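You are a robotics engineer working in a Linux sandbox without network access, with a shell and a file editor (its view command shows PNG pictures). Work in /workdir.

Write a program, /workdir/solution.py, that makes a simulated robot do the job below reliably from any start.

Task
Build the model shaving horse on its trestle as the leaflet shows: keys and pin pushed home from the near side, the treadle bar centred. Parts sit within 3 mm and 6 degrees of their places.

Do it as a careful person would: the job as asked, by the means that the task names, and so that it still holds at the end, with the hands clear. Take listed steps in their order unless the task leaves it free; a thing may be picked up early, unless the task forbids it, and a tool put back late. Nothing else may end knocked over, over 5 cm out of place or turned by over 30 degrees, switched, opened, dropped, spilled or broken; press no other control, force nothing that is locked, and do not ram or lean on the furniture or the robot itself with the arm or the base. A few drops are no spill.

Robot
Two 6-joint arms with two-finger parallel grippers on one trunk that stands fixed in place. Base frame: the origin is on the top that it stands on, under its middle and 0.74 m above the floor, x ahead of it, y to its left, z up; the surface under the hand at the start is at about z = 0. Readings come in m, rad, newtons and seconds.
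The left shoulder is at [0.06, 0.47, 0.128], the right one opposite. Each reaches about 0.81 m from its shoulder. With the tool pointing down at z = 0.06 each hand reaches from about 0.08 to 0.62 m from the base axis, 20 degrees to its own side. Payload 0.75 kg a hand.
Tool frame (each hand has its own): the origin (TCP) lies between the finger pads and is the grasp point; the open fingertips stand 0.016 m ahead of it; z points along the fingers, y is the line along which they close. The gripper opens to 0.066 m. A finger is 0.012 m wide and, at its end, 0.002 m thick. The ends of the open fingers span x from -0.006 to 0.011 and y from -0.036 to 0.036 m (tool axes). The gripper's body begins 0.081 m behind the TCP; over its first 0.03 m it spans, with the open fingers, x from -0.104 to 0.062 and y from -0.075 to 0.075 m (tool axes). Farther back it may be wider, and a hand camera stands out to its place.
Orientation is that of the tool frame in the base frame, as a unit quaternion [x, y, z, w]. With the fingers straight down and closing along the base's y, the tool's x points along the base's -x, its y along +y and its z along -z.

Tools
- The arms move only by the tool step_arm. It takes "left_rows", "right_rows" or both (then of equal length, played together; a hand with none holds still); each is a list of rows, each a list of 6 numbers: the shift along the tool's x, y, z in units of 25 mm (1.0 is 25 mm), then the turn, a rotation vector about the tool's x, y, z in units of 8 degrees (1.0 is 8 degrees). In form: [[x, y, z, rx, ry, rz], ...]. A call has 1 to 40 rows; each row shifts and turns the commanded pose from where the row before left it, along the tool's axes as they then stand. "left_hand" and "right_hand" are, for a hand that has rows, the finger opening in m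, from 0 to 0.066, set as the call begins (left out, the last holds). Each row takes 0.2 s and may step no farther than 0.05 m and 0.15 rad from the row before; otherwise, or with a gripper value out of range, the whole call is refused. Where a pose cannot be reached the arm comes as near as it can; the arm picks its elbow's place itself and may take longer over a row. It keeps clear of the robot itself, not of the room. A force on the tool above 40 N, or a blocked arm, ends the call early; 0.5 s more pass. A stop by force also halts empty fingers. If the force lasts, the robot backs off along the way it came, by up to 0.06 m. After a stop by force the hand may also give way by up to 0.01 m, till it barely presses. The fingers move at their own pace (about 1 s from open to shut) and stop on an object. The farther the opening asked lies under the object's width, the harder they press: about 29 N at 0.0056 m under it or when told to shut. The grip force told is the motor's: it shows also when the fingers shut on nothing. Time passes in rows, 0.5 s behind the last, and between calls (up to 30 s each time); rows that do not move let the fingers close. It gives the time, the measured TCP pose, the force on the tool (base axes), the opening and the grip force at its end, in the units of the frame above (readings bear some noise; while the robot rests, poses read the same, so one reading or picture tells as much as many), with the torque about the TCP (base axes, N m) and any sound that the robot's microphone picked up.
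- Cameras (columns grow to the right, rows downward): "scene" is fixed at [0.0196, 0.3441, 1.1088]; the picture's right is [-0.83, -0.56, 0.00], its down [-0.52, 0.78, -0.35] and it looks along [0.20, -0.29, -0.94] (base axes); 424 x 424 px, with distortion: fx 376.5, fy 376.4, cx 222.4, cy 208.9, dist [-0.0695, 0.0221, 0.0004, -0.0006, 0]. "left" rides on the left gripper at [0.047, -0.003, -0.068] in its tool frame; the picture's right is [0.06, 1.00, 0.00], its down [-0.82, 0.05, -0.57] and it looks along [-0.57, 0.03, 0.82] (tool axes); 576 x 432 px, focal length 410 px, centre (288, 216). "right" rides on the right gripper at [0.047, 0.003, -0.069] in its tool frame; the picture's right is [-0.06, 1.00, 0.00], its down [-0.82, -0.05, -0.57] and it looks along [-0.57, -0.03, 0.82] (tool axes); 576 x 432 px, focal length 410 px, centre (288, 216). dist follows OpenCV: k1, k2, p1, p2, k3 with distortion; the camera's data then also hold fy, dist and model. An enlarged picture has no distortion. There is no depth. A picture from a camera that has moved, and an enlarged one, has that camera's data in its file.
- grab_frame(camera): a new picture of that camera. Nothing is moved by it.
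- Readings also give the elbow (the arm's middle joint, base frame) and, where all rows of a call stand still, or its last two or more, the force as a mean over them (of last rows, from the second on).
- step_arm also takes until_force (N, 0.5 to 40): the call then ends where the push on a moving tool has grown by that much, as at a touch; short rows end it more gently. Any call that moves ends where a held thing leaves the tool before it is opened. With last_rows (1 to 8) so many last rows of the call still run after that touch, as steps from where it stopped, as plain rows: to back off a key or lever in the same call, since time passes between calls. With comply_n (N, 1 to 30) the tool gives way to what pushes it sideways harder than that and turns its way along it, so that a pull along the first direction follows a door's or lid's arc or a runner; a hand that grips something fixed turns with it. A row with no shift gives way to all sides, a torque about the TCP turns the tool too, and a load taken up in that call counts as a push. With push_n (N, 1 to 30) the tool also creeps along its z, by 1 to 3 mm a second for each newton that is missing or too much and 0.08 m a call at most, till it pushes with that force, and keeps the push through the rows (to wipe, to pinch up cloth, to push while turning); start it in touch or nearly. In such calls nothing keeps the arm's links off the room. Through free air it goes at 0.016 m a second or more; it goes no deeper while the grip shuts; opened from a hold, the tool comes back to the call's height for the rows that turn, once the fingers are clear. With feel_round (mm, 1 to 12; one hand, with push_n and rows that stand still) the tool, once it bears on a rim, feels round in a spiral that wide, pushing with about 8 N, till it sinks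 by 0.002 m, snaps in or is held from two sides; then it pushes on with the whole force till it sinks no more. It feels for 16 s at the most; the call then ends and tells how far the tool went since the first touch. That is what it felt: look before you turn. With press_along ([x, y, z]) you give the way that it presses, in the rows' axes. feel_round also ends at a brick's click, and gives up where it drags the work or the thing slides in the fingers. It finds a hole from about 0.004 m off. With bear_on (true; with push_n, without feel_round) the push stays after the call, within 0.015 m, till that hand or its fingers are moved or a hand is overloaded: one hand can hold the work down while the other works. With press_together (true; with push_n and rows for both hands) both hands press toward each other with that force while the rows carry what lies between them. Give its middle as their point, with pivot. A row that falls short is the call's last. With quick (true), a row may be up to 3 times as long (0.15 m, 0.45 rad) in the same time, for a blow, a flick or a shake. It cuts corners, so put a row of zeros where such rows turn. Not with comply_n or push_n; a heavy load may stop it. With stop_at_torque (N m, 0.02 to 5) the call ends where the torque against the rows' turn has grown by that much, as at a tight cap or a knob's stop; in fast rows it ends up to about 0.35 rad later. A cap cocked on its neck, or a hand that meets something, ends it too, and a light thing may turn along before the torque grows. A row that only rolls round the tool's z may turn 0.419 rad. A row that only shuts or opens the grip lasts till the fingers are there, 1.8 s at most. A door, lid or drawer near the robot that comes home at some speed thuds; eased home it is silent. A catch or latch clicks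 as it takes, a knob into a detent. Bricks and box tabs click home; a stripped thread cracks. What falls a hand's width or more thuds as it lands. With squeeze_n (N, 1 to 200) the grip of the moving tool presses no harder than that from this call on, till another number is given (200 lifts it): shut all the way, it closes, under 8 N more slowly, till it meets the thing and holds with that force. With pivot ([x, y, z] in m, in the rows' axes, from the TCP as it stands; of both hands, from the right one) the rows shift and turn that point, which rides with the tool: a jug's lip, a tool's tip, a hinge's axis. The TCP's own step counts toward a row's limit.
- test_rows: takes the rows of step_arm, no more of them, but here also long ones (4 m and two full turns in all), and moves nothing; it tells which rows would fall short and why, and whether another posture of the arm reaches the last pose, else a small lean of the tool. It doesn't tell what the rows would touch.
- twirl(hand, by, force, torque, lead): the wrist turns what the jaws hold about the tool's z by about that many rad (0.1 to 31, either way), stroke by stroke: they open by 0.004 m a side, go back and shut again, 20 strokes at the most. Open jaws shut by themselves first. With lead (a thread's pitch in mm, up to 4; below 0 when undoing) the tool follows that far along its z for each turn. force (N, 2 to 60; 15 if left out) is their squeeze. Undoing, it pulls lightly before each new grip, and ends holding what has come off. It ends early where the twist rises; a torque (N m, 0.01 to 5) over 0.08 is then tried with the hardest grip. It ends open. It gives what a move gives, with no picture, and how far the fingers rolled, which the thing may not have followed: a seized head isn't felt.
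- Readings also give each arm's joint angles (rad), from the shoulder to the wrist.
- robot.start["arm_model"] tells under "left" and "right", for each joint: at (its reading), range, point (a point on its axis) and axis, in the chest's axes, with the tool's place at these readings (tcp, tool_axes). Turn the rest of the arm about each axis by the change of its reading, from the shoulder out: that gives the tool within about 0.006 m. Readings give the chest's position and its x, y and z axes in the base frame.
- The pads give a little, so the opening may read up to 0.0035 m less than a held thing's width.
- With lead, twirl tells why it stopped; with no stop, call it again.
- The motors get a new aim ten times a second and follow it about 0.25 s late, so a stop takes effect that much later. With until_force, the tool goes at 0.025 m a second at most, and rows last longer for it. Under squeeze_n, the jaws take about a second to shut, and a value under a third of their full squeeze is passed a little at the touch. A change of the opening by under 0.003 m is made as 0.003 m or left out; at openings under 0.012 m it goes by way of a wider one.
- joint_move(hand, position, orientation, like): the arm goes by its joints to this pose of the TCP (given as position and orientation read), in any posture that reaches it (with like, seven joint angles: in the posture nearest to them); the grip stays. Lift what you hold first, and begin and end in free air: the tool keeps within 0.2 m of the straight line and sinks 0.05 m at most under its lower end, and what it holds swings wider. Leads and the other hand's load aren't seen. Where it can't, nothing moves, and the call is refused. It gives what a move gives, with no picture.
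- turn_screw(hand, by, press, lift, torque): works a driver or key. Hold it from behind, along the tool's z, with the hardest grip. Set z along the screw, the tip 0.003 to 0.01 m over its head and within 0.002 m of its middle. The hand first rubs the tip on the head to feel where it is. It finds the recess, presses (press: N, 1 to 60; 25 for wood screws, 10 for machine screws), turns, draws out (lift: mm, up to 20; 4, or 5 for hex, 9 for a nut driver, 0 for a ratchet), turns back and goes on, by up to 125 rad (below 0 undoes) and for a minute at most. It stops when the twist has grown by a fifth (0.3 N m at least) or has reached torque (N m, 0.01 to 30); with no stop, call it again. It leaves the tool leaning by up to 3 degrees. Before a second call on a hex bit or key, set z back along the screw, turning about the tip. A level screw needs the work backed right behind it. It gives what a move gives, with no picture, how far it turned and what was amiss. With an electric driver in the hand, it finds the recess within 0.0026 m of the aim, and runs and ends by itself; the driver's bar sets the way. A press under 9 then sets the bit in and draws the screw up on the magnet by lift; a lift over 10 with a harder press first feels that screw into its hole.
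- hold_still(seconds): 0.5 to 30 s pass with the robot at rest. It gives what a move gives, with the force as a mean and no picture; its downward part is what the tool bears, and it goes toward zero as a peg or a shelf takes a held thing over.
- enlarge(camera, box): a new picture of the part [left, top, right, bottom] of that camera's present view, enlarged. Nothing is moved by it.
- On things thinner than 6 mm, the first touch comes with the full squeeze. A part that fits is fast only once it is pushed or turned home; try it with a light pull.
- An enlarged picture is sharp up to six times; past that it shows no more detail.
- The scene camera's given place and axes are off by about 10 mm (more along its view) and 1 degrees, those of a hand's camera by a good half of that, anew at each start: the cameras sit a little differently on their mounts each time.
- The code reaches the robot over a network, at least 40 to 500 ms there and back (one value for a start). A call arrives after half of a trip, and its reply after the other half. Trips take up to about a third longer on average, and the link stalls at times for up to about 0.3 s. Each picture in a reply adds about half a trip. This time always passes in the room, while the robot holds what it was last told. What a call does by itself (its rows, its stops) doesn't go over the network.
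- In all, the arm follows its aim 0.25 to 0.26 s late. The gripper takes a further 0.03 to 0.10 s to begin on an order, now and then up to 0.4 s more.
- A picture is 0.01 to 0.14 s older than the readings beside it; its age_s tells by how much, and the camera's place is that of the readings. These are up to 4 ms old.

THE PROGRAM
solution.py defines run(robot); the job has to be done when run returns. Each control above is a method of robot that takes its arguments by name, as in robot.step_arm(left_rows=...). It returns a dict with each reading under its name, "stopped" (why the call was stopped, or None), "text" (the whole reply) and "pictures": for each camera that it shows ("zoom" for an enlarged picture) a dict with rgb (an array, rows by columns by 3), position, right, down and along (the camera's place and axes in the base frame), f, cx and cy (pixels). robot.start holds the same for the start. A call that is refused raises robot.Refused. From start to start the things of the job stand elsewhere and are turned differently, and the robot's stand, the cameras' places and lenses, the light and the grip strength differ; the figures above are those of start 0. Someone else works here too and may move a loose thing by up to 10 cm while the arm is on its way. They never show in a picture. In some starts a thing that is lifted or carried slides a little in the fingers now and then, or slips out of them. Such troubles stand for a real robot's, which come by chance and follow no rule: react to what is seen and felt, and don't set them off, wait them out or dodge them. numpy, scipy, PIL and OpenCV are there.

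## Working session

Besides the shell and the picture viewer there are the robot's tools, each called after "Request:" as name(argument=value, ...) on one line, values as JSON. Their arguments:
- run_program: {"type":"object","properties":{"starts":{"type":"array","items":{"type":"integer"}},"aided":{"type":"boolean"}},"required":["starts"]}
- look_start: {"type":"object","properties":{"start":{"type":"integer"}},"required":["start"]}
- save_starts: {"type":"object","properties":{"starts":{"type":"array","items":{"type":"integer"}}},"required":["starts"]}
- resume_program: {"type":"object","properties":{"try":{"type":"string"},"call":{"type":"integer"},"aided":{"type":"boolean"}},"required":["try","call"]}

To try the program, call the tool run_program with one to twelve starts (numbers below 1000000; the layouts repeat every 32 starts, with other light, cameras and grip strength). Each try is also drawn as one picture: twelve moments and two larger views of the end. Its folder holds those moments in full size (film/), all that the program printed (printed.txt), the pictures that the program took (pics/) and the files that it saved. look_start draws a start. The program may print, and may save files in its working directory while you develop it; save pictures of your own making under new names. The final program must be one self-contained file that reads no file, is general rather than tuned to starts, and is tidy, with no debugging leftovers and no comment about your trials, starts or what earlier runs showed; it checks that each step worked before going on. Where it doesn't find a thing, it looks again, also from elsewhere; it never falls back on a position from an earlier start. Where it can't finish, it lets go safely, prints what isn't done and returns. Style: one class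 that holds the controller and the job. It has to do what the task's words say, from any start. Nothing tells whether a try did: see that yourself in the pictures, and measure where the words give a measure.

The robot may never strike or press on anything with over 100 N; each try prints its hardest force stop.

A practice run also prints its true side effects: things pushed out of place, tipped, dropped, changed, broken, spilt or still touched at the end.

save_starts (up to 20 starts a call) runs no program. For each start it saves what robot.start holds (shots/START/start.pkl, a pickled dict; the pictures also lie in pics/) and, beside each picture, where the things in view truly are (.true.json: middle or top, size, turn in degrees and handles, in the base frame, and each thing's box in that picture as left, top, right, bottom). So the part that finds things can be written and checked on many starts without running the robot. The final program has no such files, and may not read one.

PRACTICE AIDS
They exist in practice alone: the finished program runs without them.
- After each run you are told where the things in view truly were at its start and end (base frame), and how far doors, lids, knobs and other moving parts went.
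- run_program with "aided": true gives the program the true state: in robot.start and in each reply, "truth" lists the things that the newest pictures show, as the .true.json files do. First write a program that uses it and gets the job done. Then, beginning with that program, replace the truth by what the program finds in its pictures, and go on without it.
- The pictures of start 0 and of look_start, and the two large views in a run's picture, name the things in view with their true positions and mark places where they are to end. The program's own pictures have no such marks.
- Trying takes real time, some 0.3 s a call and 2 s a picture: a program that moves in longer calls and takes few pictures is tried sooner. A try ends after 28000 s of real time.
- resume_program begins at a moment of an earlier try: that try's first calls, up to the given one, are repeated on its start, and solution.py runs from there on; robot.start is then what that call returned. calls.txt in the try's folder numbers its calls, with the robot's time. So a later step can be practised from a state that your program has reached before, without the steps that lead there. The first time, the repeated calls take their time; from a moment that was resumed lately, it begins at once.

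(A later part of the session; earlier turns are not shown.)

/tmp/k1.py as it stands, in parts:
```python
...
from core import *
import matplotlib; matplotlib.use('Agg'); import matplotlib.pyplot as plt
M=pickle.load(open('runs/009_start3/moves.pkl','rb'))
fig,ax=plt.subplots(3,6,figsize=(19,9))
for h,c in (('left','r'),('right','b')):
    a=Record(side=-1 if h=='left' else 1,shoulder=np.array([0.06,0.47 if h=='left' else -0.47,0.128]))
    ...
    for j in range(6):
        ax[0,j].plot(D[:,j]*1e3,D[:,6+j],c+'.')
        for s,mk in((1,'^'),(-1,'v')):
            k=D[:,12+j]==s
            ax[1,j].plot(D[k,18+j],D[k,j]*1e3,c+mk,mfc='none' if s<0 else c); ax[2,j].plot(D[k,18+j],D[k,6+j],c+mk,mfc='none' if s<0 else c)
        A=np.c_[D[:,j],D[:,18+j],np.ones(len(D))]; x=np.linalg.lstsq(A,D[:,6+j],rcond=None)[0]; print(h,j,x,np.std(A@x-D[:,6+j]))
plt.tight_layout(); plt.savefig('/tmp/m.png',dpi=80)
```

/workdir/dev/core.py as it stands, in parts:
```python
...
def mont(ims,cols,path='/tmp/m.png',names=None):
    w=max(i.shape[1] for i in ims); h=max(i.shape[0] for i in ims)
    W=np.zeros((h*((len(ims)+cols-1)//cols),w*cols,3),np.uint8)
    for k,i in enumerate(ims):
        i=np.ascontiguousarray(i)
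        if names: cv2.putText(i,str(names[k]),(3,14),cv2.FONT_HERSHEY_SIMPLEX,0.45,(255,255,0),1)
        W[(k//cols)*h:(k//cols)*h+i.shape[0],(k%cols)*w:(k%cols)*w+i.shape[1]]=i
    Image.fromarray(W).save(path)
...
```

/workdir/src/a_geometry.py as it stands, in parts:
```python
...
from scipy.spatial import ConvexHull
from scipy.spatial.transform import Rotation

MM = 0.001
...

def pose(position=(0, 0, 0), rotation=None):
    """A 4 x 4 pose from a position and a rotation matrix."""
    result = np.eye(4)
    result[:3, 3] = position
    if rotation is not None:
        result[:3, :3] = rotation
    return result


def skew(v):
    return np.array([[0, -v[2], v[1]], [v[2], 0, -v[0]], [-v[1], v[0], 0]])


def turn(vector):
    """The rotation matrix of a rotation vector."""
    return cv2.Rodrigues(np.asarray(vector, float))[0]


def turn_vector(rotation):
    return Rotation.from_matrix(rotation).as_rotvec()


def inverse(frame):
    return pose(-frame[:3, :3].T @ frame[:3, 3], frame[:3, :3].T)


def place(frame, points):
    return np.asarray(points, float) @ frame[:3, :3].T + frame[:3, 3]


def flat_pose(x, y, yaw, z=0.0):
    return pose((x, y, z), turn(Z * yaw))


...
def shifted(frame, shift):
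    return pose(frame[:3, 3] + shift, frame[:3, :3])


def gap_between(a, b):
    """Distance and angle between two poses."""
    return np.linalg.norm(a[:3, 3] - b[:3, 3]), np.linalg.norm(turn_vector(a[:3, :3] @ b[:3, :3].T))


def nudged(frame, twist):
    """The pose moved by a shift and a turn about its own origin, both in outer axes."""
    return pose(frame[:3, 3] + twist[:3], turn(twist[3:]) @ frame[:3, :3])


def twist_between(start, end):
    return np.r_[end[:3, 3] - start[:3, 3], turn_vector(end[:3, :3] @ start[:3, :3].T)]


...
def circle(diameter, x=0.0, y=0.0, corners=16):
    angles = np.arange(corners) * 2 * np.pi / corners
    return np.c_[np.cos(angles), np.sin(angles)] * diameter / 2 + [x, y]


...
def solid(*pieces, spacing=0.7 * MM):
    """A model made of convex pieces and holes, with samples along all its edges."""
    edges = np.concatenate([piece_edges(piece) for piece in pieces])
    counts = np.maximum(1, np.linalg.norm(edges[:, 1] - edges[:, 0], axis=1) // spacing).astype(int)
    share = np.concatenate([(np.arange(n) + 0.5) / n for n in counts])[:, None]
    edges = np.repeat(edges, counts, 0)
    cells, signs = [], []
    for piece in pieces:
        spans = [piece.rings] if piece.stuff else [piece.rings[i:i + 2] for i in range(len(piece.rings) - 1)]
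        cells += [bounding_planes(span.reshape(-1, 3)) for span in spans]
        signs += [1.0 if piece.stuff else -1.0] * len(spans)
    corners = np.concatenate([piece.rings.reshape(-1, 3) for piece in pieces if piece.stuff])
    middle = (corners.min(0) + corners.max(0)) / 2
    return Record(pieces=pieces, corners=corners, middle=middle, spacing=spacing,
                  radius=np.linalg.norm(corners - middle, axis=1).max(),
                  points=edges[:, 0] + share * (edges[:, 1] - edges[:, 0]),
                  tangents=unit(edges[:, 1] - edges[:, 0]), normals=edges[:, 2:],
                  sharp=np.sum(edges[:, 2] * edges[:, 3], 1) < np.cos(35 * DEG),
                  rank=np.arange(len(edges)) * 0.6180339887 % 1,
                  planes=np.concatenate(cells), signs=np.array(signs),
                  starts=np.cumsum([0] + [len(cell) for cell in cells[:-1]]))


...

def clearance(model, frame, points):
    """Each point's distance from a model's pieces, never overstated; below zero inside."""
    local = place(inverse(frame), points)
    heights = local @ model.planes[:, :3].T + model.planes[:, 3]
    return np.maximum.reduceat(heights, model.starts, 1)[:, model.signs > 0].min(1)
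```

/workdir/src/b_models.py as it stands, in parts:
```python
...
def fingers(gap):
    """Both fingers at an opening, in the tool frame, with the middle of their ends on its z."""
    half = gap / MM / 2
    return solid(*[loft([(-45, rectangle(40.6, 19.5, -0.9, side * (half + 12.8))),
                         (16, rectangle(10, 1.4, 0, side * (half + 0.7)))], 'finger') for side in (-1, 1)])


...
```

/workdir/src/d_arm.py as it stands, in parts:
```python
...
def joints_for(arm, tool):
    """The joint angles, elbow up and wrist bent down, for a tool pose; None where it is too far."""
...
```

View /tmp/m.png

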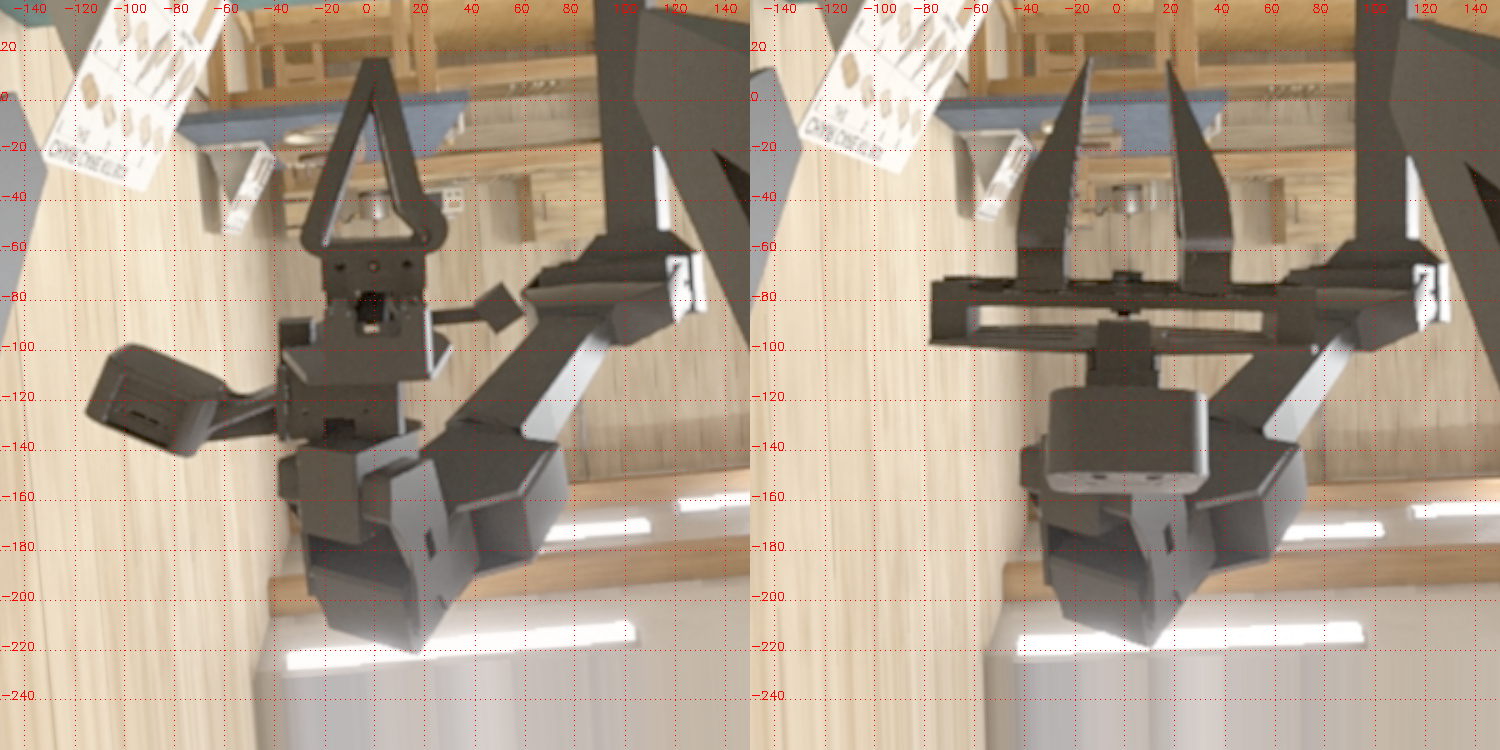

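```bash
cd /workdir && cat >> dev/core.py <<'E'
def plot(series,w=300,h=240,title='',line=False):
    """series: list of (x,y,colour)"""
    im=np.full((h,w,3),255,np.uint8)
    xs=np.concatenate([np.ravel(s[0]) for s in series]); ys=np.concatenate([np.ravel(s[1]) for s in series])
    x0,x1,y0,y1=xs.min(),xs.max()+1e-9,ys.min(),ys.max()+1e-9
    f=lambda x,y:(int(40+(x-x0)/(x1-x0)*(w-50)),int(h-20-(y-y0)/(y1-y0)*(h-40)))
    if y0<0<y1: cv2.line(im,f(x0,0),f(x1,0),(200,200,200))
    if x0<0<x1: cv2.line(im,f(0,y0),f(0,y1),(200,200,200))
    for x,y,c in series:
        P=[f(a,b) for a,b in zip(x,y)]
        for p in P: cv2.circle(im,p,2,c,-1)
        if line:
            for p,q in zip(P,P[1:]): cv2.line(im,p,q,c)
    for t,p in ((f'{y1:.3g}',(0,24)),(f'{y0:.3g}',(0,h-20)),(f'{x0:.3g}',(35,h-5)),(f'{x1:.3g}',(w-45,h-5)),(title,(60,12))): cv2.putText(im,t,p,0,0.38,(0,0,0))
    return im
E
python - <<'E'
s=open('/tmp/k1.py').read()
s=s.replace("import matplotlib; matplotlib.use('Agg'); import matplotlib.pyplot as plt\n","").replace("fig,ax=plt.subplots(3,6,figsize=(19,9))","ax=[[[] for j in range(6)] for i in range(3)]")
s=s.replace("(('left','r'),('right','b'))","(('left',(255,0,0)),('right',(0,0,255)))")
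s=s.replace("ax[0,j].plot(D[:,j]*1e3,D[:,6+j],c+'.')","ax[0][j].append((D[:,j]*1e3,D[:,6+j],c))")
s=s.replace("ax[1,j].plot(D[k,18+j],D[k,j]*1e3,c+mk,mfc='none' if s<0 else c); ax[2,j].plot(D[k,18+j],D[k,6+j],c+mk,mfc='none' if s<0 else c)","cc=c if s>0 else (c[0],180,c[2]); g=D[k,18+j] if j not in (0,) else np.arange(k.sum()); ax[1][j].append((g,D[k,j]*1e3,cc)); ax[2][j].append((g,D[k,6+j],cc))")
s=s.replace("plt.tight_layout(); plt.savefig('/tmp/m.png',dpi=80)","mont([plot(ax[i][j],title=['tau vs e','e vs g','tau vs g'][i]+f' j{j}') for i in range(3) for j in range(6)],6)")
open('/tmp/k1.py','w').write(s)
E
python /tmp/k1.py
```

```text
left 0 [-0.3955  0.     -0.046 ] 0.5924203454860244
left 1 [-3.7323  0.2116 -0.3848] 0.8082326537634639
left 2 [13.5564 -6.3561 22.328 ] 2.595399560044993
left 3 [ 0.3539  0.4067 -0.0379] 0.24043677635205185
left 4 [-5.5036 -4.977   0.867 ] 1.8518898015490657
left 5 [ 0.0217 -0.1538  0.002 ] 0.028962742900606308
right 0 [2.5058 0.     0.08  ] 0.5610139612449527
right 1 [-0.6989  0.1252 -0.2087] 1.0792801391839026
right 2 [ 0.2553 -1.2877  4.8106] 3.0308039690994732
right 3 [ 1.2617  0.2991 -0.0067] 0.24296363243555028
right 4 [-0.2003 -2.0097  0.4157] 1.975622446092294
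right 5 [ 0.0019 -0.3602  0.0057] 0.025626463259072797
```

View /tmp/m.png

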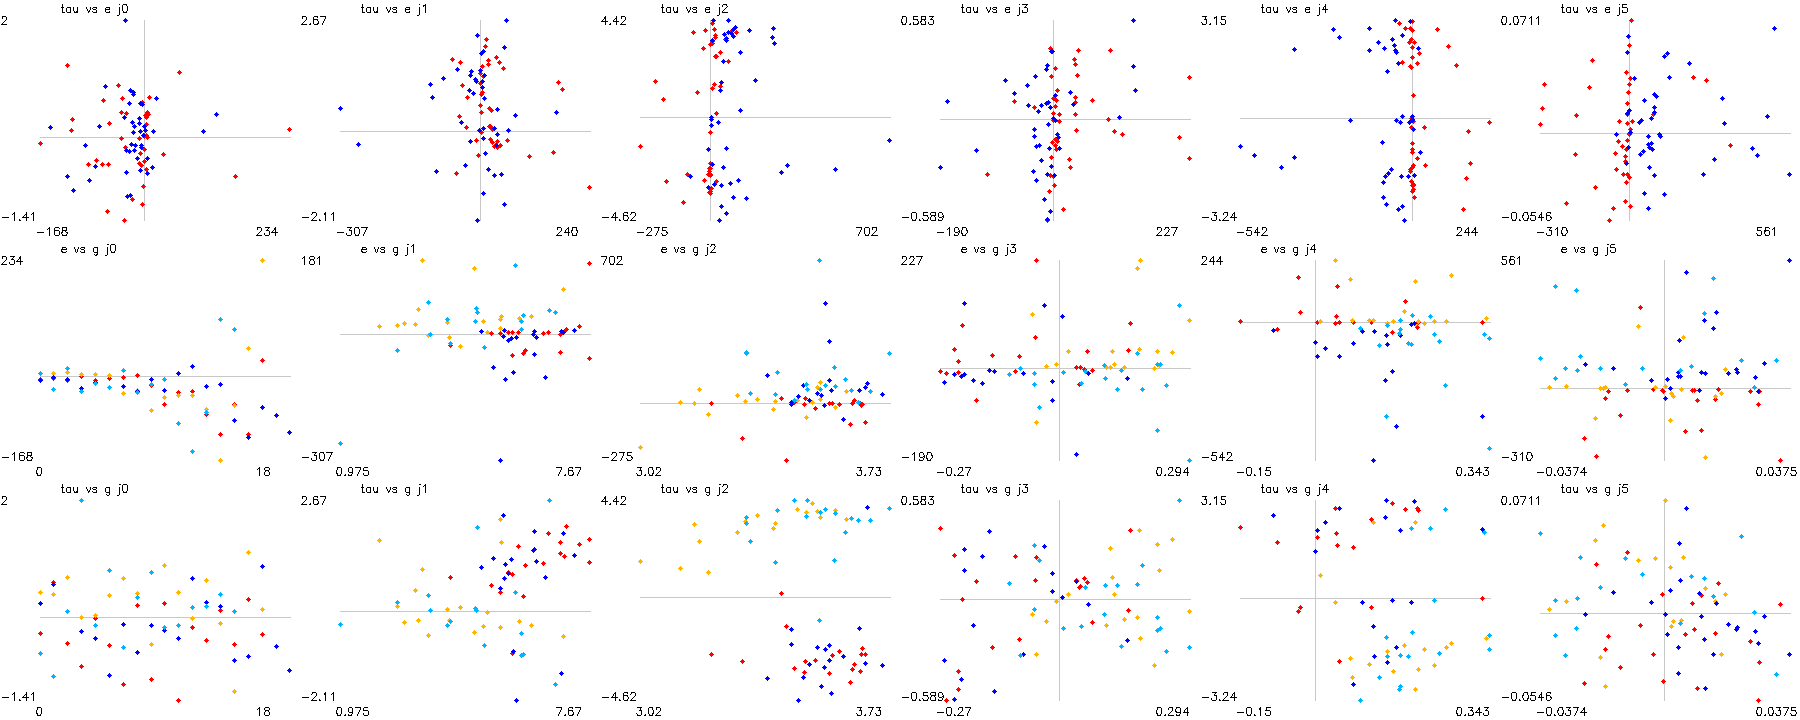

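```bash
cd /workdir && cat > /tmp/k2.py <<'E'
import sys; sys.path.insert(0,'/workdir/dev')
from core import *
M=pickle.load(open('runs/009_start3/moves.pkl','rb'))
for h in ('left',):
    for i,m in enumerate(M):
        if m['hand']!=h: continue
        r=m['read']; T=pose(r[h+'_position'],Rotation.from_quat(r[h+'_orientation']).as_matrix())
        t=twist_between(m['cmd'],T)
        print(i,r['clock'],(t[:3]*1e3).round(1),(t[3:]/DEG).round(1),r['stopped'])
E
python /tmp/k2.py; head -30 runs/009_start3/calls.txt | cut -c1-300; cat runs/009_start3/log.txt | head
```

```text
0 1.4 [ 4.2 -3.7 -4.7] [0.7 0.9 0.1] None
2 5.2 [ 3.4 -2.2 -5.6] [0.9 1.1 0.1] None
3 7.5 [ 3.2 -2.1 -5.8] [0.9 1.1 0.1] None
4 10.2 [ 3.1 -2.  -5.7] [0.9 1.1 0.1] None
5 12.7 [ 2.3  3.1 -4.9] [1.1 0.3 0.1] None
6 18.6 [  2.2  -2.6 -20. ] [2.1 1.2 0.3] None
7 22.2 [-1.6  0.6 -6.9] [ 0.9  0.4 -0.3] None
8 25.3 [  3.3  -2.8 -20. ] [ 1.6  1.9 -0.1] None
9 27.2 [ 1.7  1.3 -8.1] [ 0.8  0.9 -0.3] None
10 34.8 [ 1.2 -3.3 -8.5] [ 1.5  0.6 -0.7] None
11 40.7 [-1.   2.3 -7.4] [0.8 0.6 0.6] None
12 43.6 [ 2.9 -6.  -8.9] [ 1.3  0.6 -0.7] None
13 46.0 [-2.7 -1.  -6.3] [ 0.7  0.7 -0.2] None
14 49.7 [  5.8  -2.5 -14.8] [ 1.6  1.8 -0.4] None
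15 51.8 [ 0.4  0.6 -3.2] [0.3 0.6 0.4] None
16 57.5 [  1.2  -3.7 -17.1] [1.8 1.3 0.2] None
17 60.2 [  1.1  -2.8 -16.4] [ 1.9  1.1 -0.4] None
18 65.1 [-1.1  1.9 -5.9] [ 0.9  0.6 -0.2] None
19 69.0 [-2.7  0.6 -5.7] [0.7 0.4 0.1] None
20 71.8 [  0.9  -3.5 -14.1] [ 1.8  1.2 -0.4] None
21 75.3 [ 0.2 -0.2 -9.3] [1.6 1.  0.7] None
22 77.9 [ -1.4   0.4 -12.6] [ 1.6  0.9 -0.5] None
23 80.6 [ 1.7 12.5 -1.1] [-0.2  1.8 -0. ] None
24 83.1 [ 3.9  6.6 -6.2] [0.3 1.7 0.1] None
25 86.0 [ 1.6 13.8 -2. ] [-0.4  1.4  0.4] None
26 88.7 [ 7.1 10.8 -4.2] [-0.2  2.  -0.6] None
27 92.4 [ 5.2 15.1 -2.1] [-0.6  1.3 -0.3] None
28 94.9 [ 3.  13.7 -5.4] [-0.5  1.2 -0.5] None
29 102.8 [ 5.1 13.7 -2.5] [-0.7  1.8  0.1] None
30 110.1 [  5.3   9.  -10.8] [ 1.2  2.1 -0.7] None
31 113.0 [ 2.  15.8 -1.1] [0.  1.7 0.5] None
32 115.1 [  6.3   8.7 -16.5] [1.1 2.6 0.1] None
33 118.5 [12.6 20.5  6.9] [ 2.3  5.6 -4.1] None
34 122.6 [11.3 14.9 -4.1] [ 2.6  5.5 -4.3] None
35 124.6 [31.6 11.1 -4.2] [ 3.9  6.3 -4.6] None
36 130.6 [16.4 15.5 -4.4] [ 3.3  6.2 -4.3] None
37 132.8 [18.4 14.8 -0.6] [ 2.6  5.4 -4.7] None
38 140.8 [20.5 16.8 -0. ] [ 3.3  6.2 -4.7] None
39 147.1 [  3.8  15.3 -10.5] [ 2.5  5.9 -3.7] None
40 149.2 [ 10.3   7.6 -27.3] [ 4.3  6.5 -4.9] None
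41 151.8 [14.  18.2 -3.6] [ 3.8  6.3 -4.2] None
42 155.7 [ -0.7 -15.  -33.3] [8.7 4.7 8.5] None
43 157.9 [ -8.6 -34.7 -11.2] [8.3 5.2 8.5] None
44 161.7 [  1.3 -34.1 -12.5] [7.3 4.  8.7] None
45 168.5 [-20.2 -51.9   6.8] [9.1 4.6 7.5] None
1 1.4 s joint_move
2 3.1 s joint_move
3 5.2 s step_arm
4 5.5 s grab_frame
5 7.5 s step_arm
6 7.8 s grab_frame
7 10.2 s step_arm
8 10.4 s grab_frame
9 12.7 s step_arm
10 13.0 s grab_frame
11 18.6 s step_arm
12 18.9 s grab_frame
13 22.2 s step_arm
14 22.4 s grab_frame
15 25.3 s step_arm
16 25.5 s grab_frame
17 27.2 s step_arm
18 27.5 s grab_frame
19 34.8 s step_arm
20 35.0 s grab_frame
21 40.7 s step_arm
22 40.9 s grab_frame
23 43.6 s step_arm
24 43.8 s grab_frame
25 46.0 s step_arm
26 46.3 s grab_frame
27 49.7 s step_arm
28 49.9 s grab_frame
29 51.8 s step_arm
30 52.0 s grab_frame
```

```bash
cd /workdir && head -c 3500 runs/004_start9/printed.txt; echo; cat runs/009_start9/log.txt | head -5; python - <<'E'
import sys; sys.path.insert(0,'/workdir/dev')
from core import *
M=pickle.load(open('runs/009_start3/moves.pkl','rb'))
a=Record(side=-1,shoulder=np.array([0.06,0.47,0.128]))
for i in (22,23,32,33,41,42): print(i,joints_for(a,M[i]['cmd']),M[i]['read']['left_joint angles'])
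print(M[3]['read'])
E
```

```text
dict_keys(['stopped', 'text', 'clock', 'left_position', 'left_orientation', 'left_force', 'left_torque', 'left_finger_gap', 'left_grip_force', 'left_joint angles', 'left_elbow', 'right_position', 'right_orientation', 'right_force', 'right_torque', 'right_finger_gap', 'right_grip_force', 'right_joint angles', 'right_elbow', 'chest position', 'chest axes', 'truth', 'pictures', 'arm_model'])
['Refused', 'start']
[{'name': 'model trestle', 'centre': [0.327, 0.025, 0.064], 'size': [0.41, 0.13, 0.128], 'yaw': -81.0, 'tilt': 0, 'foot_top_z': [0.0, 0.128]}, {'name': 'cherry riser', 'centre': [0.629, 0.429, 0.045], 'size': [0.03, 0.042, 0.09], 'yaw': -128.0, 'tilt': 0, 'foot_top_z': [0.0, 0.09]}, {'name': 'cherry riser', 'centre': [0.539, 0.449, 0.045], 'size': [0.03, 0.042, 0.09], 'yaw': -151.0, 'tilt': 0, 'foot_top_z': [0.0, 0.09]}, {'name': 'slotted bridge', 'centre': [0.312, 0.423, 0.01], 'size': [0.22, 0.044, 0.02], 'yaw': -94.0, 'tilt': 0, 'foot_top_z': [0.0, 0.02]}, {'name': 'maple lever', 'centre': [0.454, 0.3, 0.105], 'size': [0.026, 0.014, 0.195], 'yaw': -81.0, 'tilt': 0, 'foot_top_z': [0.008, 0.203]}, {'name': 'walnut horse head', 'centre': [0.513, 0.114, 0.011], 'size': [0.066, 0.048, 0.022], 'yaw': 147.0, 'tilt': 0, 'foot_top_z': [0.0, 0.022]}, {'name': 'brass pivot pin', 'centre': [0.358, -0.251, 0.016], 'size': [0.014, 0.014, 0.073], 'yaw': -92.0, 'tilt': 90, 'foot_top_z': [0.009, 0.023]}, {'name': 'walnut treadle bar', 'centre': [0.359, -0.294, 0.016], 'size': [0.009, 0.009, 0.12], 'yaw': -92.0, 'tilt': 90, 'foot_top_z': [0.012, 0.021]}, {'name': 'tapered walnut key', 'centre': [0.216, -0.321, 0.005], 'size': [0.008, 0.056, 0.015], 'yaw': -149.0, 'tilt': 5, 'foot_top_z': [-0.005, 0.015]}, {'name': 'tapered walnut key', 'centre':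 [0.389, -0.426, 0.005], 'size': [0.008, 0.056, 0.015], 'yaw': -164.0, 'tilt': 5, 'foot_top_z': [-0.005, 0.015]}, {'name': 'tapered walnut key', 'centre': [0.243, -0.397, 0.005], 'size': [0.008, 0.056, 0.015], 'yaw': 56.0, 'tilt': 5, 'foot_top_z': [-0.005, 0.015]}, {'name': 'cherry seat board', 'centre': [0.477, -0.322, 0.007], 'size': [0.058, 0.092, 0.014], 'yaw': 168.0, 'tilt': 0, 'foot_top_z': [0.0, 0.014]}, {'name': 'green leather seat pad', 'centre': [0.153, 0.305, 0.008], 'size': [0.054, 0.084, 0.015], 'yaw': 5.0, 'tilt': 0, 'foot_top_z': [0.0, 0.015]}, {'name': 'pin rest', 'centre': [0.358, -0.336, 0.007], 'size': [0.2, 0.04, 0.015], 'yaw': -92.0, 'tilt': 0, 'foot_top_z': [0.0, 0.015]}, {'name': 'slotted block', 'centre': [0.445, 0.359, 0.012], 'size': [0.18, 0.07, 0.024], 'yaw': -81.0, 'tilt': 0, 'foot_top_z': [0.0, 0.024]}, {'name': 'leaflet', 'centre': [0.641, -0.179, 0.133], 'size': [0.42, 0.193, 0.265], 'yaw': -87.0, 'tilt': 0, 'foot_top_z': [0.0, 0.265]}]
dict_keys(['stopped', 'text', '5.82 times; it has an f, cx and cy of its own', 'truth', 'pictures']) 5.82 times; it has an f, cx and cy of its own {'zoom': (424, 424, 3)}
dict_keys(['stopped', 'text', '5.85 times; it has an f, cx and cy of its own', 'truth', 'pictures']) 5.85 times; it has an f, cx and cy of its own {'zoom': (424, 424, 3)}
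dict_keys(['stopped', 'text', '5.70 times; it has an f, cx and cy of its own', 'truth', 'pictures']) 5.70 times; it has an f, cx and cy of its own {'zoom': (424, 424, 3)}
dict_keys(['stopped', 'text', '5.75 times; it has an f, cx and cy of its own', 'truth', 'pictures']) 5.75 times; it has an f, cx and cy of its own {'zoom': (424, 424, 3)}

STOP stopped in row 2 (left hand): the force on the tool passed its limit at 40 N (the readings are from after the stop); the commanded pose is now the measured one
STOP stopped in row 9 (left hand): the force on the tool passed its limit at 40 N (the readings are from after the stop); the commanded pose is now the measured one
STOP stopped in row 4 (left hand): the arm was blocked; the commanded pose is now the measured one
STOP stopped in row 12 (right hand): the force on the tool passed its limit at 40 N (the readings are from after the stop); the commanded pose is now the measured one
STOP stopped in row 4 (right hand): the force on the tool passed its limit at 40 N (the readings are from after the stop); the commanded pose is now the measured one
22 [ 1.0093 -0.478   2.1341  0.0271  0.8943  0.837 ] [1.011, -0.459, 0.0, 2.15, 0.031, 0.892, 0.827]
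23 [ 1.356   0.6522  0.7505 -0.4246  1.5217  0.9101] [1.337, 0.592, 0.0, 0.852, -0.391, 1.482, 0.913]
32 [0.8737 0.1213 1.2548 0.1802 1.6316 0.3578] [0.836, 0.134, 0.0, 1.293, 0.206, 1.63, 0.326]
33 [ 1.4122  0.2541  1.422  -0.5477  1.4335  2.0282] [1.335, 0.201, 0.0, 1.445, -0.447, 1.436, 1.845]
41 [ 1.4164 -0.0466  1.8426 -0.6553  0.9484  0.5589] [1.3, -0.077, 0.0, 1.836, -0.429, 0.949, 0.264]
42 [ 0.6184  0.5523  0.5691  0.3824  1.9138 -1.3826] [0.674, 0.724, 0.0, 0.356, 0.316, 2.053, -1.159]
{'stopped': None, 'clock': 7.5, 'left_position': [0.2532, 0.3279, 0.3242], 'left_orientation': [0.258, 0.966, 0.005, -0.011], 'left_force': [5.8, -2.3, 6.5], 'left_mean force': [5.35, -3.88, 5.64], 'left_torque': [0.13, 0.13, 0.03], 'left_finger_gap': 0.02, 'left_grip_force': 0.1, 'left_joint angles': [0.635, -0.33, 0.0, 1.585, 0.0, 1.909, 0.112], 'left_elbow': [0.0272, 0.4938, 0.431], 'right_position': [0.253, -0.3267, 0.3246], 'right_orientation': [-0.256, 0.967, -0.003, -0.008], 'right_force': [3.4, 4.3, 3.1], 'right_mean force': [4.26, 4.13, 3.52], 'right_torque': [0.13, -0.14, -0.03], 'right_finger_gap': 0.066, 'right_grip_force': 0.1, 'right_joint angles': [0.639, -0.33, 0.0, 1.585, 0.0, 1.906, 0.119], 'right_elbow': [0.027, -0.4939, 0.431], "left joints allow a turn about the tool's z of": [3.142, -2.793], 'chest position': [0.0001, 0.0001, 0.1279], 'chest axes': [[1.0, 0.0, 0.0], [0.0, 1.0, 0.0], [0.0, 0.0, 1.0]]}
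```

```bash
cd /workdir && python - <<'E'
s=open('src/a_geometry.py').read()
s=s.replace('''def pose(position=(0, 0, 0), rotation=None):
    """A 4 x 4 pose from a position and a rotation matrix."""
    result = np.eye(4)
    result[:3, 3] = position
    if rotation is not None:
        result[:3, :3] = rotation
    return result
''','''def pose(position=(0, 0, 0), rotation=np.eye(3)):
    """4 x 4 poses from positions and rotation matrices."""
    result = np.zeros(np.broadcast_shapes(np.shape(position)[:-1], rotation.shape[:-2]) + (4, 4))
    result[..., :3, :3], result[..., :3, 3], result[..., 3, 3] = rotation, position, 1
    return result
''')
s=s.replace('''def turn_vector(rotation):''','''def spin(axis, angles):
    """Rotation matrices about one axis."""
    angles, cross = np.asarray(angles)[..., None, None], skew(axis)
    return np.eye(3) + np.sin(angles) * cross + (1 - np.cos(angles)) * (cross @ cross)


def turn_vector(rotation):''')
s=s.replace('''    return pose(-frame[:3, :3].T @ frame[:3, 3], frame[:3, :3].T)
''','''    back = np.swapaxes(frame[..., :3, :3], -1, -2)
    return pose(-(back @ frame[..., :3, 3:])[..., 0], back)
''')
s=s.replace('''    return np.asarray(points, float) @ frame[:3, :3].T + frame[:3, 3]
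''','''    """Points of a frame in outer axes; a stack of frames gives a stack of point sets."""
    origin = frame[:3, 3] if frame.ndim == 2 else frame[..., None, :3, 3]
    return np.asarray(points, float) @ np.swapaxes(frame[..., :3, :3], -1, -2) + origin
''')
s=s.replace("return pose((x, y, z), turn(Z * yaw))","return pose((x, y, z), spin(Z, yaw))")
s=s.replace("return pose(frame[:3, 3] + shift, frame[:3, :3])","return pose(frame[..., :3, 3] + shift, frame[..., :3, :3])")
s=s.replace('''    return np.r_[end[:3, 3] - start[:3, 3], turn_vector(end[:3, :3] @ start[:3, :3].T)]
''','''    turned = turn_vector(end[..., :3, :3] @ np.swapaxes(start[..., :3, :3], -1, -2))
    return np.concatenate([end[..., :3, 3] - start[..., :3, 3], turned], -1)
''')
s=s.replace('''    return np.linalg.norm(a[:3, 3] - b[:3, 3]), np.linalg.norm(turn_vector(a[:3, :3] @ b[:3, :3].T))
''','''    twist = twist_between(a, b)
    return np.linalg.norm(twist[..., :3], axis=-1), np.linalg.norm(twist[..., 3:], axis=-1)
''')
i=s.index('def clearance(')
s=s[:i].rstrip()+'\n'
s=s.replace('''    return Record(pieces=pieces, corners=corners, middle=middle, spacing=spacing,
''','''    bounds = np.array([[piece.rings.min((0, 1)), piece.rings.max((0, 1))] for piece in pieces if piece.stuff])
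    return Record(pieces=pieces, corners=corners, middle=middle, spacing=spacing, bounds=bounds,
''')
open('src/a_geometry.py','w').write(s)
E
cat > src/d_arm.py <<'E'


# ---------------------------------------------------------------- the arms

HANDS = ('left', 'right')
JOINT_SLOTS = [0, 1, 3, 4, 5, 6]
JOINT_LIMITS = np.array([[-2.6, -1.3, 0.2, -2.5, 0.3, -2.9], [2.6, 1.13, 2.85, 2.5, 2.1, 2.9]])
UPPER_ARM, FOREARM, HAND_LENGTH = np.array([0.06, 0.0, 0.3]), 0.3, 0.1997
WRIST_TO_TOOL = np.array([[0.0, 0, 1], [0, 1, 0], [-1, 0, 0]])
WIDE_OPEN, FINGER_TIP = 0.066, 0.016

# Balls (x, y, z and radius) that cover the upper arm, the forearm and the hand without its fingers.
UPPER_BALLS = MM * np.array([[0, 0, 120, 32], [0, 0, 180, 32], [0, 0, 240, 35], [5, 0, 295, 42], [60, 0, 300, 48]])
FORE_BALLS = MM * np.array([[x, 0, 0, 32] for x in (70, 110, 150)] + [[x, 0, 0, 45] for x in (200, 250, 300)])
HAND_BALLS = MM * np.array([[0, y, -85, 24] for y in range(-60, 61, 20)] + [
    [-8, 0, -115, 36], [50, 0, -82, 15], [32, 0, -85, 8], [-88, -8, -120, 31], [-88, 8, -120, 31],
    [-52, 0, -126, 18], [-5, 0, -155, 40]])


def link_frames(chain, joints):
    """Poses of the turret, upper arm, forearm, rolled forearm, wrist and tool."""
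    angles = np.moveaxis(joints + chain.offsets, -1, 0)
    links = [pose(rotation=spin(Z, chain.side * angles[0])), pose(rotation=spin(Y, angles[1])),
             pose(UPPER_ARM, spin(Y, angles[2] - np.pi / 2)), pose(rotation=spin(X, chain.side * angles[3])),
             pose(X * FOREARM, spin(Y, angles[4])),
             pose(X * HAND_LENGTH, spin(X, chain.side * angles[5]) @ WRIST_TO_TOOL) @ chain.flange]
    return list(itertools.accumulate(links, np.matmul, initial=chain.base))[1:]


def tool_at(chain, joints):
    return link_frames(chain, joints)[-1]


def joints_for(chain, tool):
    """The joint angles, elbow up and wrist bent down, for tool poses; NaN where they are too far."""
    tool = inverse(chain.base) @ tool @ inverse(chain.flange)
    wrist = tool[..., :3, 3] - tool[..., :3, 2] * HAND_LENGTH
    span, upper = np.linalg.norm(wrist, axis=-1), np.linalg.norm(UPPER_ARM)
    span = np.where((span > 0.05) & (span < upper + FOREARM), span, np.nan)
    crank = np.arctan2(UPPER_ARM[0], UPPER_ARM[2])
    heading = np.arctan2(wrist[..., 1], wrist[..., 0])
    lean = (np.arctan2(np.hypot(wrist[..., 0], wrist[..., 1]), wrist[..., 2]) - crank
            - np.arccos((span ** 2 + upper ** 2 - FOREARM ** 2) / (2 * span * upper)))
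    bend = np.arccos((span ** 2 - upper ** 2 - FOREARM ** 2) / (2 * upper * FOREARM)) + crank
    rest = spin(Y, np.pi / 2 - lean - bend) @ spin(Z, -heading) @ tool[..., :3, :3] @ WRIST_TO_TOOL.T
    roll, twist = np.arctan2(rest[..., 1, 0], -rest[..., 2, 0]), np.arctan2(rest[..., 0, 1], rest[..., 0, 2])
    nod = np.arccos(np.clip(rest[..., 0, 0], -1, 1))
    angles = [chain.side * heading, lean, bend, chain.side * roll, nod, chain.side * twist]
    return np.stack(angles, -1) - chain.offsets


def joint_room(joints):
    """How far postures are from the nearest joint limit; below zero where they cannot be taken."""
    return np.nan_to_num(np.minimum(joints - JOINT_LIMITS[0], JOINT_LIMITS[1] - joints).min(-1), nan=-1.0)


def hand_axes(heading, pitch=0.0, roll=0.0):
    """Tool axes with the camera looking toward a heading and the fingers leaning that way by pitch."""
    return spin(Z, heading) @ spin(X, roll) @ spin(Y, -pitch) @ np.diag([-1.0, 1, -1])


def finger_balls(gap):
    """Balls that cover both fingers at an opening."""
    rows = ((15, 4, 1, 0), (9, 5, 1.8, 0.3), (2, 5.8, 2.8, 0.7), (-7, 7, 4.2, 1), (-18, 8.5, 6, 1.5),
            (-32, 10, 8.5, 2), (-50, 16, 12, 1), (-66, 10, 13, 1))
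    return MM * np.array([[across * half, side * (gap / MM / 2 + radius + toe), z, radius]
                          for z, half, radius, toe in rows for across in (-1, 0, 1) for side in (-1, 1)])


def arm_balls(chain, joints, tool_balls):
    """Centres and radii of the balls on an arm: the upper arm's first, the tool's last."""
    frames = link_frames(chain, joints)
    sets = [(frames[1], UPPER_BALLS), (frames[2], FORE_BALLS), (frames[5], tool_balls)]
    return (np.concatenate([place(frame, balls[:, :3]) for frame, balls in sets], -2),
            np.concatenate([balls[:, 3] for _, balls in sets]))


def box(low, high, frame=np.eye(4)):
    """An obstacle between two corners of a frame."""
    low, high = np.asarray(low, float), np.asarray(high, float)
    return Record(back=inverse(frame @ pose((low + high) / 2)), half=(high - low) / 2)


def box_distances(boxes, points, horizon=0.1):
    """Each point's distance from the nearest box, up to a horizon; below zero inside."""
    flat = points.reshape(-1, 3)
    nearest = np.full(len(flat), horizon)
    for obstacle in boxes:
        beyond = np.abs(place(obstacle.back, flat)) - obstacle.half
        farthest = np.maximum(np.maximum(beyond[:, 0], beyond[:, 1]), beyond[:, 2])
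        close = np.flatnonzero(farthest < nearest)
        outside = np.linalg.norm(np.maximum(beyond[close], 0), axis=1)
        nearest[close] = np.minimum(nearest[close], np.where(outside > 0, outside, farthest[close]))
    return nearest.reshape(points.shape[:-1])


def ball_distances(points, centres, radii):
    """Each point's distance from the nearest ball."""
    return (cdist(points.reshape(-1, 3), centres) - radii).min(1).reshape(points.shape[:-1])


def line_of(start, end, step):
    """Evenly spaced postures after start, up to end."""
    count = int(np.abs(end - start).max() / step) + 1
    return start + (end - start) * (np.arange(1, count + 1) / count)[:, None]


def find_path(start, goal, is_free, random, rounds=400):
    """Corner postures of a free way between two postures, found by growing a tree from each; or None."""
    def free_part(a, b):
        line = line_of(a, b, 0.04)
        return line[:np.argmin(np.r_[is_free(line), False])]

    def joined(a, b):
        return is_free(line_of(a, b, 0.04)).all()

    if joined(start, goal):
        return [goal]
    trees = [[[start]], [[goal]]]
    weights = np.array([1, 1, 1, 0.4, 0.5, 0.3])
    for attempt in range(rounds):
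        spread = 0.25 + attempt / rounds
        aim = start + (goal - start) * random.uniform(-0.1, 1.1, 6) + random.normal([0, -0.25, -0.1, 0, 0, 0], spread)
        aim = np.clip(aim, *JOINT_LIMITS)
        branches = {}
        for k in (attempt % 2, 1 - attempt % 2):
            branch = min(trees[k], key=lambda way: np.abs((way[-1] - aim) * weights).sum())
            grown = free_part(branch[-1], aim)
            if len(grown) < 2:
                break
            branches[k] = branch + [grown[-1]]
            trees[k] += [branch + [grown[len(grown) // 2]], branches[k]]
            aim = grown[-1]
        if len(branches) == 2 and np.allclose(branches[0][-1], branches[1][-1]):
            corners, path = branches[0] + branches[1][-2::-1], [start]
            while len(corners) > 1:
                far = next((k for k in range(len(corners) - 1, 1, -1) if joined(corners[0], corners[k])), 1)
                corners = corners[far:]
                path.append(corners[0])
            return path[1:]
    return None
E
sed -i 's/^from scipy.spatial.transform import Rotation/from scipy.spatial.distance import cdist\nfrom scipy.spatial.transform import Rotation/' src/a_geometry.py
python - <<'E'
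import sys; sys.path.insert(0,'/workdir/dev')
from core import *
c=Record(side=-1,base=pose([0.06,0.47,0.128]),offsets=np.zeros(6),flange=np.eye(4))
q=np.array([[0.876, 0.133, 1.354, 0.0, 1.663, 0.873],[0.3,0.2,1.0,0.5,1.0,-1]])
T=tool_at(c,q); print(T[0]); print(joints_for(c,T)); print(joints_for(c,T[1]), joints_for(c,pose([2,0,0])),joint_room(joints_for(c,pose([2,0,0]))))
t=time.time()
for i in range(100): tool_at(c,q[0])
print((time.time()-t)*10,'ms')
p,r=arm_balls(c,np.repeat(q,15,0),np.r_[HAND_BALLS,finger_balls(0.03)]); print(p.shape)
B=[box((0,0,0),(0.1,0.1,0.1))]*35
t=time.time(); box_distances(B,p); print(time.time()-t)
E
```

```text
[[-1.      0.003  -0.0054  0.3139]
 [ 0.003   1.      0.0065  0.1654]
 [ 0.0054  0.0064 -1.      0.2428]
 [ 0.      0.      0.      1.    ]]
[[ 0.876  0.133  1.354 -0.     1.663  0.873]
 [ 0.3    0.2    1.     0.5    1.    -1.   ]]
[ 0.3  0.2  1.   0.5  1.  -1. ] [0.2377    nan    nan    nan    nan    nan] -1.0
0.09697198867797852 ms
(30, 73, 3)
0.0018646717071533203
```

```bash
cd /workdir && cat > src/f_class.py <<'E'


# ---------------------------------------------------------------- the controller and the job

class HorseBuilder:
    """Drives both arms, keeps track of where everything is, and builds the model."""

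    def __init__(self, robot):
        self.robot = robot
        self.random = np.random.default_rng(0)
        self.arms = [self.new_arm(name, side) for name, side in zip(HANDS, (-1, 1))]
        self.things = []
        self.walls = np.array([0.62, 0.555])
        self.take_readings(robot.start, True)

    # ------------------------------------------------------------ moving

    @staticmethod
    def new_arm(name, side):
        drawn = Record(side=side, base=pose((0.06, -side * 0.47, 0.128)), offsets=np.zeros(6), flange=np.eye(4))
        chain = Record(**vars(drawn))
        chain.flange = pose(X * 3.3 * MM)
        mount = pose((0.0435, side * 0.003, -0.0705), spin(Z, side * 3.5 * DEG) @ spin(Y, -35 * DEG) @ spin(Z, np.pi / 2))
        return Record(name=name, drawn=drawn, chain=chain, mount=mount, load=None, way=np.ones(6),
                      trim=np.zeros((2, 6)), opening=WIDE_OPEN)

    def take_readings(self, reply, reset):
        for arm in self.arms:
            tool = pose(reply[f'{arm.name}_position'], Rotation.from_quat(reply[f'{arm.name}_orientation']).as_matrix())
            arm.joints, arm.gap = joints_for(arm.drawn, tool), reply[f'{arm.name}_finger_gap']
            if reset:
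                arm.command, arm.aim = tool, arm.joints

    def tool(self, arm):
        return tool_at(arm.chain, arm.joints)

    def other(self, arm):
        return self.arms[arm is self.arms[0]]

    def lag(self, arm, joints, ways):
        """By how much friction and weight leave each joint off its command when it moves these ways."""
        table = np.array([[0.003, 0.035, 0.010, 0.003, 0.003, 0.003], [-0.003, 0.003, -0.003, -0.003, -0.003, -0.003]])
        return np.where(ways < 0, *(table + arm.trim))

    def follow(self, arm, postures, opening=None, **options):
        """Lead an arm through postures, one to a row, allowing for its joints' friction."""
        commands = []
        for joints in postures:
            change = joints - arm.aim
            arm.way = np.where(np.abs(change) > 1e-4, np.sign(change), arm.way)
            arm.aim = joints
            commands.append(tool_at(arm.drawn, joints - self.lag(arm, joints, arm.way)))
        rows = []
        for command in commands:
            twist = twist_between(arm.command, command)
            count = int(max(np.linalg.norm(twist[:3]) / 0.049, np.linalg.norm(twist[3:]) / 0.147)) + 1
            for _ in range(count):
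                back = arm.command[:3, :3].T
                rows.append(np.r_[back @ twist[:3] / 0.025, back @ twist[3:] / (8 * DEG)] / count)
                arm.command = nudged(arm.command, twist / count)
        if opening is not None:
            arm.opening = options[f'{arm.name}_hand'] = float(np.clip(opening, 0, WIDE_OPEN))
        for batch in np.array_split(rows, (len(rows) + 39) // 40):
            reply = self.robot.step_arm(**{f'{arm.name}_rows': batch.tolist()}, **options)
            self.take_readings(reply, bool(reply['stopped']))
            if reply['stopped']:
                break
        return reply['stopped']

    def obstacles(self, without=()):
        """Boxes for the room, the robot's fixed parts and every thing that is not in a hand."""
        front, left = self.walls
        boxes = [box((-2, -2, -1), (2, 2, 0)), box((front, -2, 0), (2, 2, 2)), box((-2, left, 0), (2, 2, 2)),
                 box((-0.02, -0.02, 0), (0.02, 0.02, 1)), box((-0.05, -0.05, 0), (0.05, 0.05, 0.07)),
                 box((0.35, -2, 0), (2, -0.62, 0.3)), box((-1, -2, 0), (2, -0.6, 0.06))]
        boxes += [box((-0.14, -0.09, -0.128), (0.09, 0.09, -0.04), arm.drawn.base) for arm in self.arms]
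        for thing in self.things:
            if thing.frame is not None and thing.state != 'held' and not any(thing is t for t in without):
                boxes += [box(low, high, thing.frame) for low, high in thing.model.bounds]
        return boxes

    def tool_balls(self, arm, gap=None):
        balls = [HAND_BALLS, finger_balls(arm.gap if gap is None else gap)]
        return np.concatenate(balls)

    def room(self, arm, postures, boxes, tool_balls):
        """The least distance between an arm and anything else, for each posture."""
        centres, radii = arm_balls(arm.chain, postures, tool_balls)
        other = self.other(arm)
        distances = np.minimum(box_distances(boxes, centres),
                               ball_distances(centres, *arm_balls(other.chain, other.joints, self.tool_balls(other))) - 0.015)
        own = np.linalg.norm(centres[..., -len(tool_balls):, None, :] - centres[..., None, :3, :], axis=-1).min(-1) - 0.05
        return np.minimum((distances - radii).min(-1), (own - tool_balls[:, 3]).min(-1))

    def travel(self, arm, goal, opening=None, step=0.1):
        """Take an arm to a posture through free air; tells whether it got there."""
        boxes, balls = self.obstacles(), self.tool_balls(arm)
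        ends = np.array([arm.joints, goal])
        rooms = self.room(arm, ends, boxes, balls)

        def is_free(postures):
            nearness = np.abs(postures[:, None] - ends).max(-1)
            return self.room(arm, postures, boxes, balls) > np.minimum(0.025, (rooms - 0.003 + 0.06 * nearness).min(1))

        path = find_path(arm.joints, goal, is_free, self.random)
        if path is None:
            return False
        arm.aim = arm.joints
        postures = np.concatenate([line_of(a, b, step) for a, b in zip([arm.joints] + path, path)])
        return not self.follow(arm, postures, opening)

    # ------------------------------------------------------------ looking

    def viewpoints(self, arm, point, headings, dips, distances, rolls=(0,), margin=0.02):
        """Free postures from which an arm's camera has a point a little above its picture's middle."""
        grid = np.array(list(itertools.product(headings, dips, distances, rolls)))
        axes = (spin(Z, grid[:, 0]) @ spin(Y, grid[:, 1]) @ spin(X, grid[:, 3]))
        cameras = pose(point - axes[:, :, 0] * grid[:, 2:3], axes @ np.c_[Y, Z, X] @ spin(X, -5 * DEG))
        postures = joints_for(arm.chain, cameras @ inverse(arm.mount))
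        keep = joint_room(postures) > 0
        keep[keep] = self.room(arm, postures[keep], self.obstacles(), self.tool_balls(arm)) > margin
        return postures[keep], grid[keep]
E
python - <<'E'
import sys; sys.path.insert(0,'/workdir/dev')
from core import *
for side in (-1,1):
    a=HorseBuilder.new_arm('x',side); print(a.mount)
print(hand_axes(0.0)@a.mount[:3,:3], spin(Y,55*DEG)@np.c_[Y,Z,X])
st=pickle.load(open('/workdir/shots/0/start.pkl','rb')); print({k:v for k,v in st['pictures']['left'].items() if k!='rgb'})
E
```

```text
[[ 0.061  -0.8176 -0.5725  0.0435]
 [ 0.9981  0.05    0.035  -0.003 ]
 [ 0.     -0.5736  0.8192 -0.0705]
 [ 0.      0.      0.      1.    ]]
[[-0.061  -0.8176 -0.5725  0.0435]
 [ 0.9981 -0.05   -0.035   0.003 ]
 [ 0.     -0.5736  0.8192 -0.0705]
 [ 0.      0.      0.      1.    ]]
[[ 0.061   0.8176  0.5725]
 [ 0.9981 -0.05   -0.035 ]
 [-0.      0.5736 -0.8192]] [[ 0.      0.8192  0.5736]
 [ 1.      0.      0.    ]
 [ 0.      0.5736 -0.8192]]
{'position': array([0.2665, 0.1635, 0.3121]), 'right': array([-0.0577,  0.9983,  0.0072]), 'down': array([0.8202, 0.0433, 0.5704]), 'along': array([ 0.5692,  0.0388, -0.8213]), 'f': 410.3, 'cx': 288.0, 'cy': 216.0, 'age_s': 0.018}
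```

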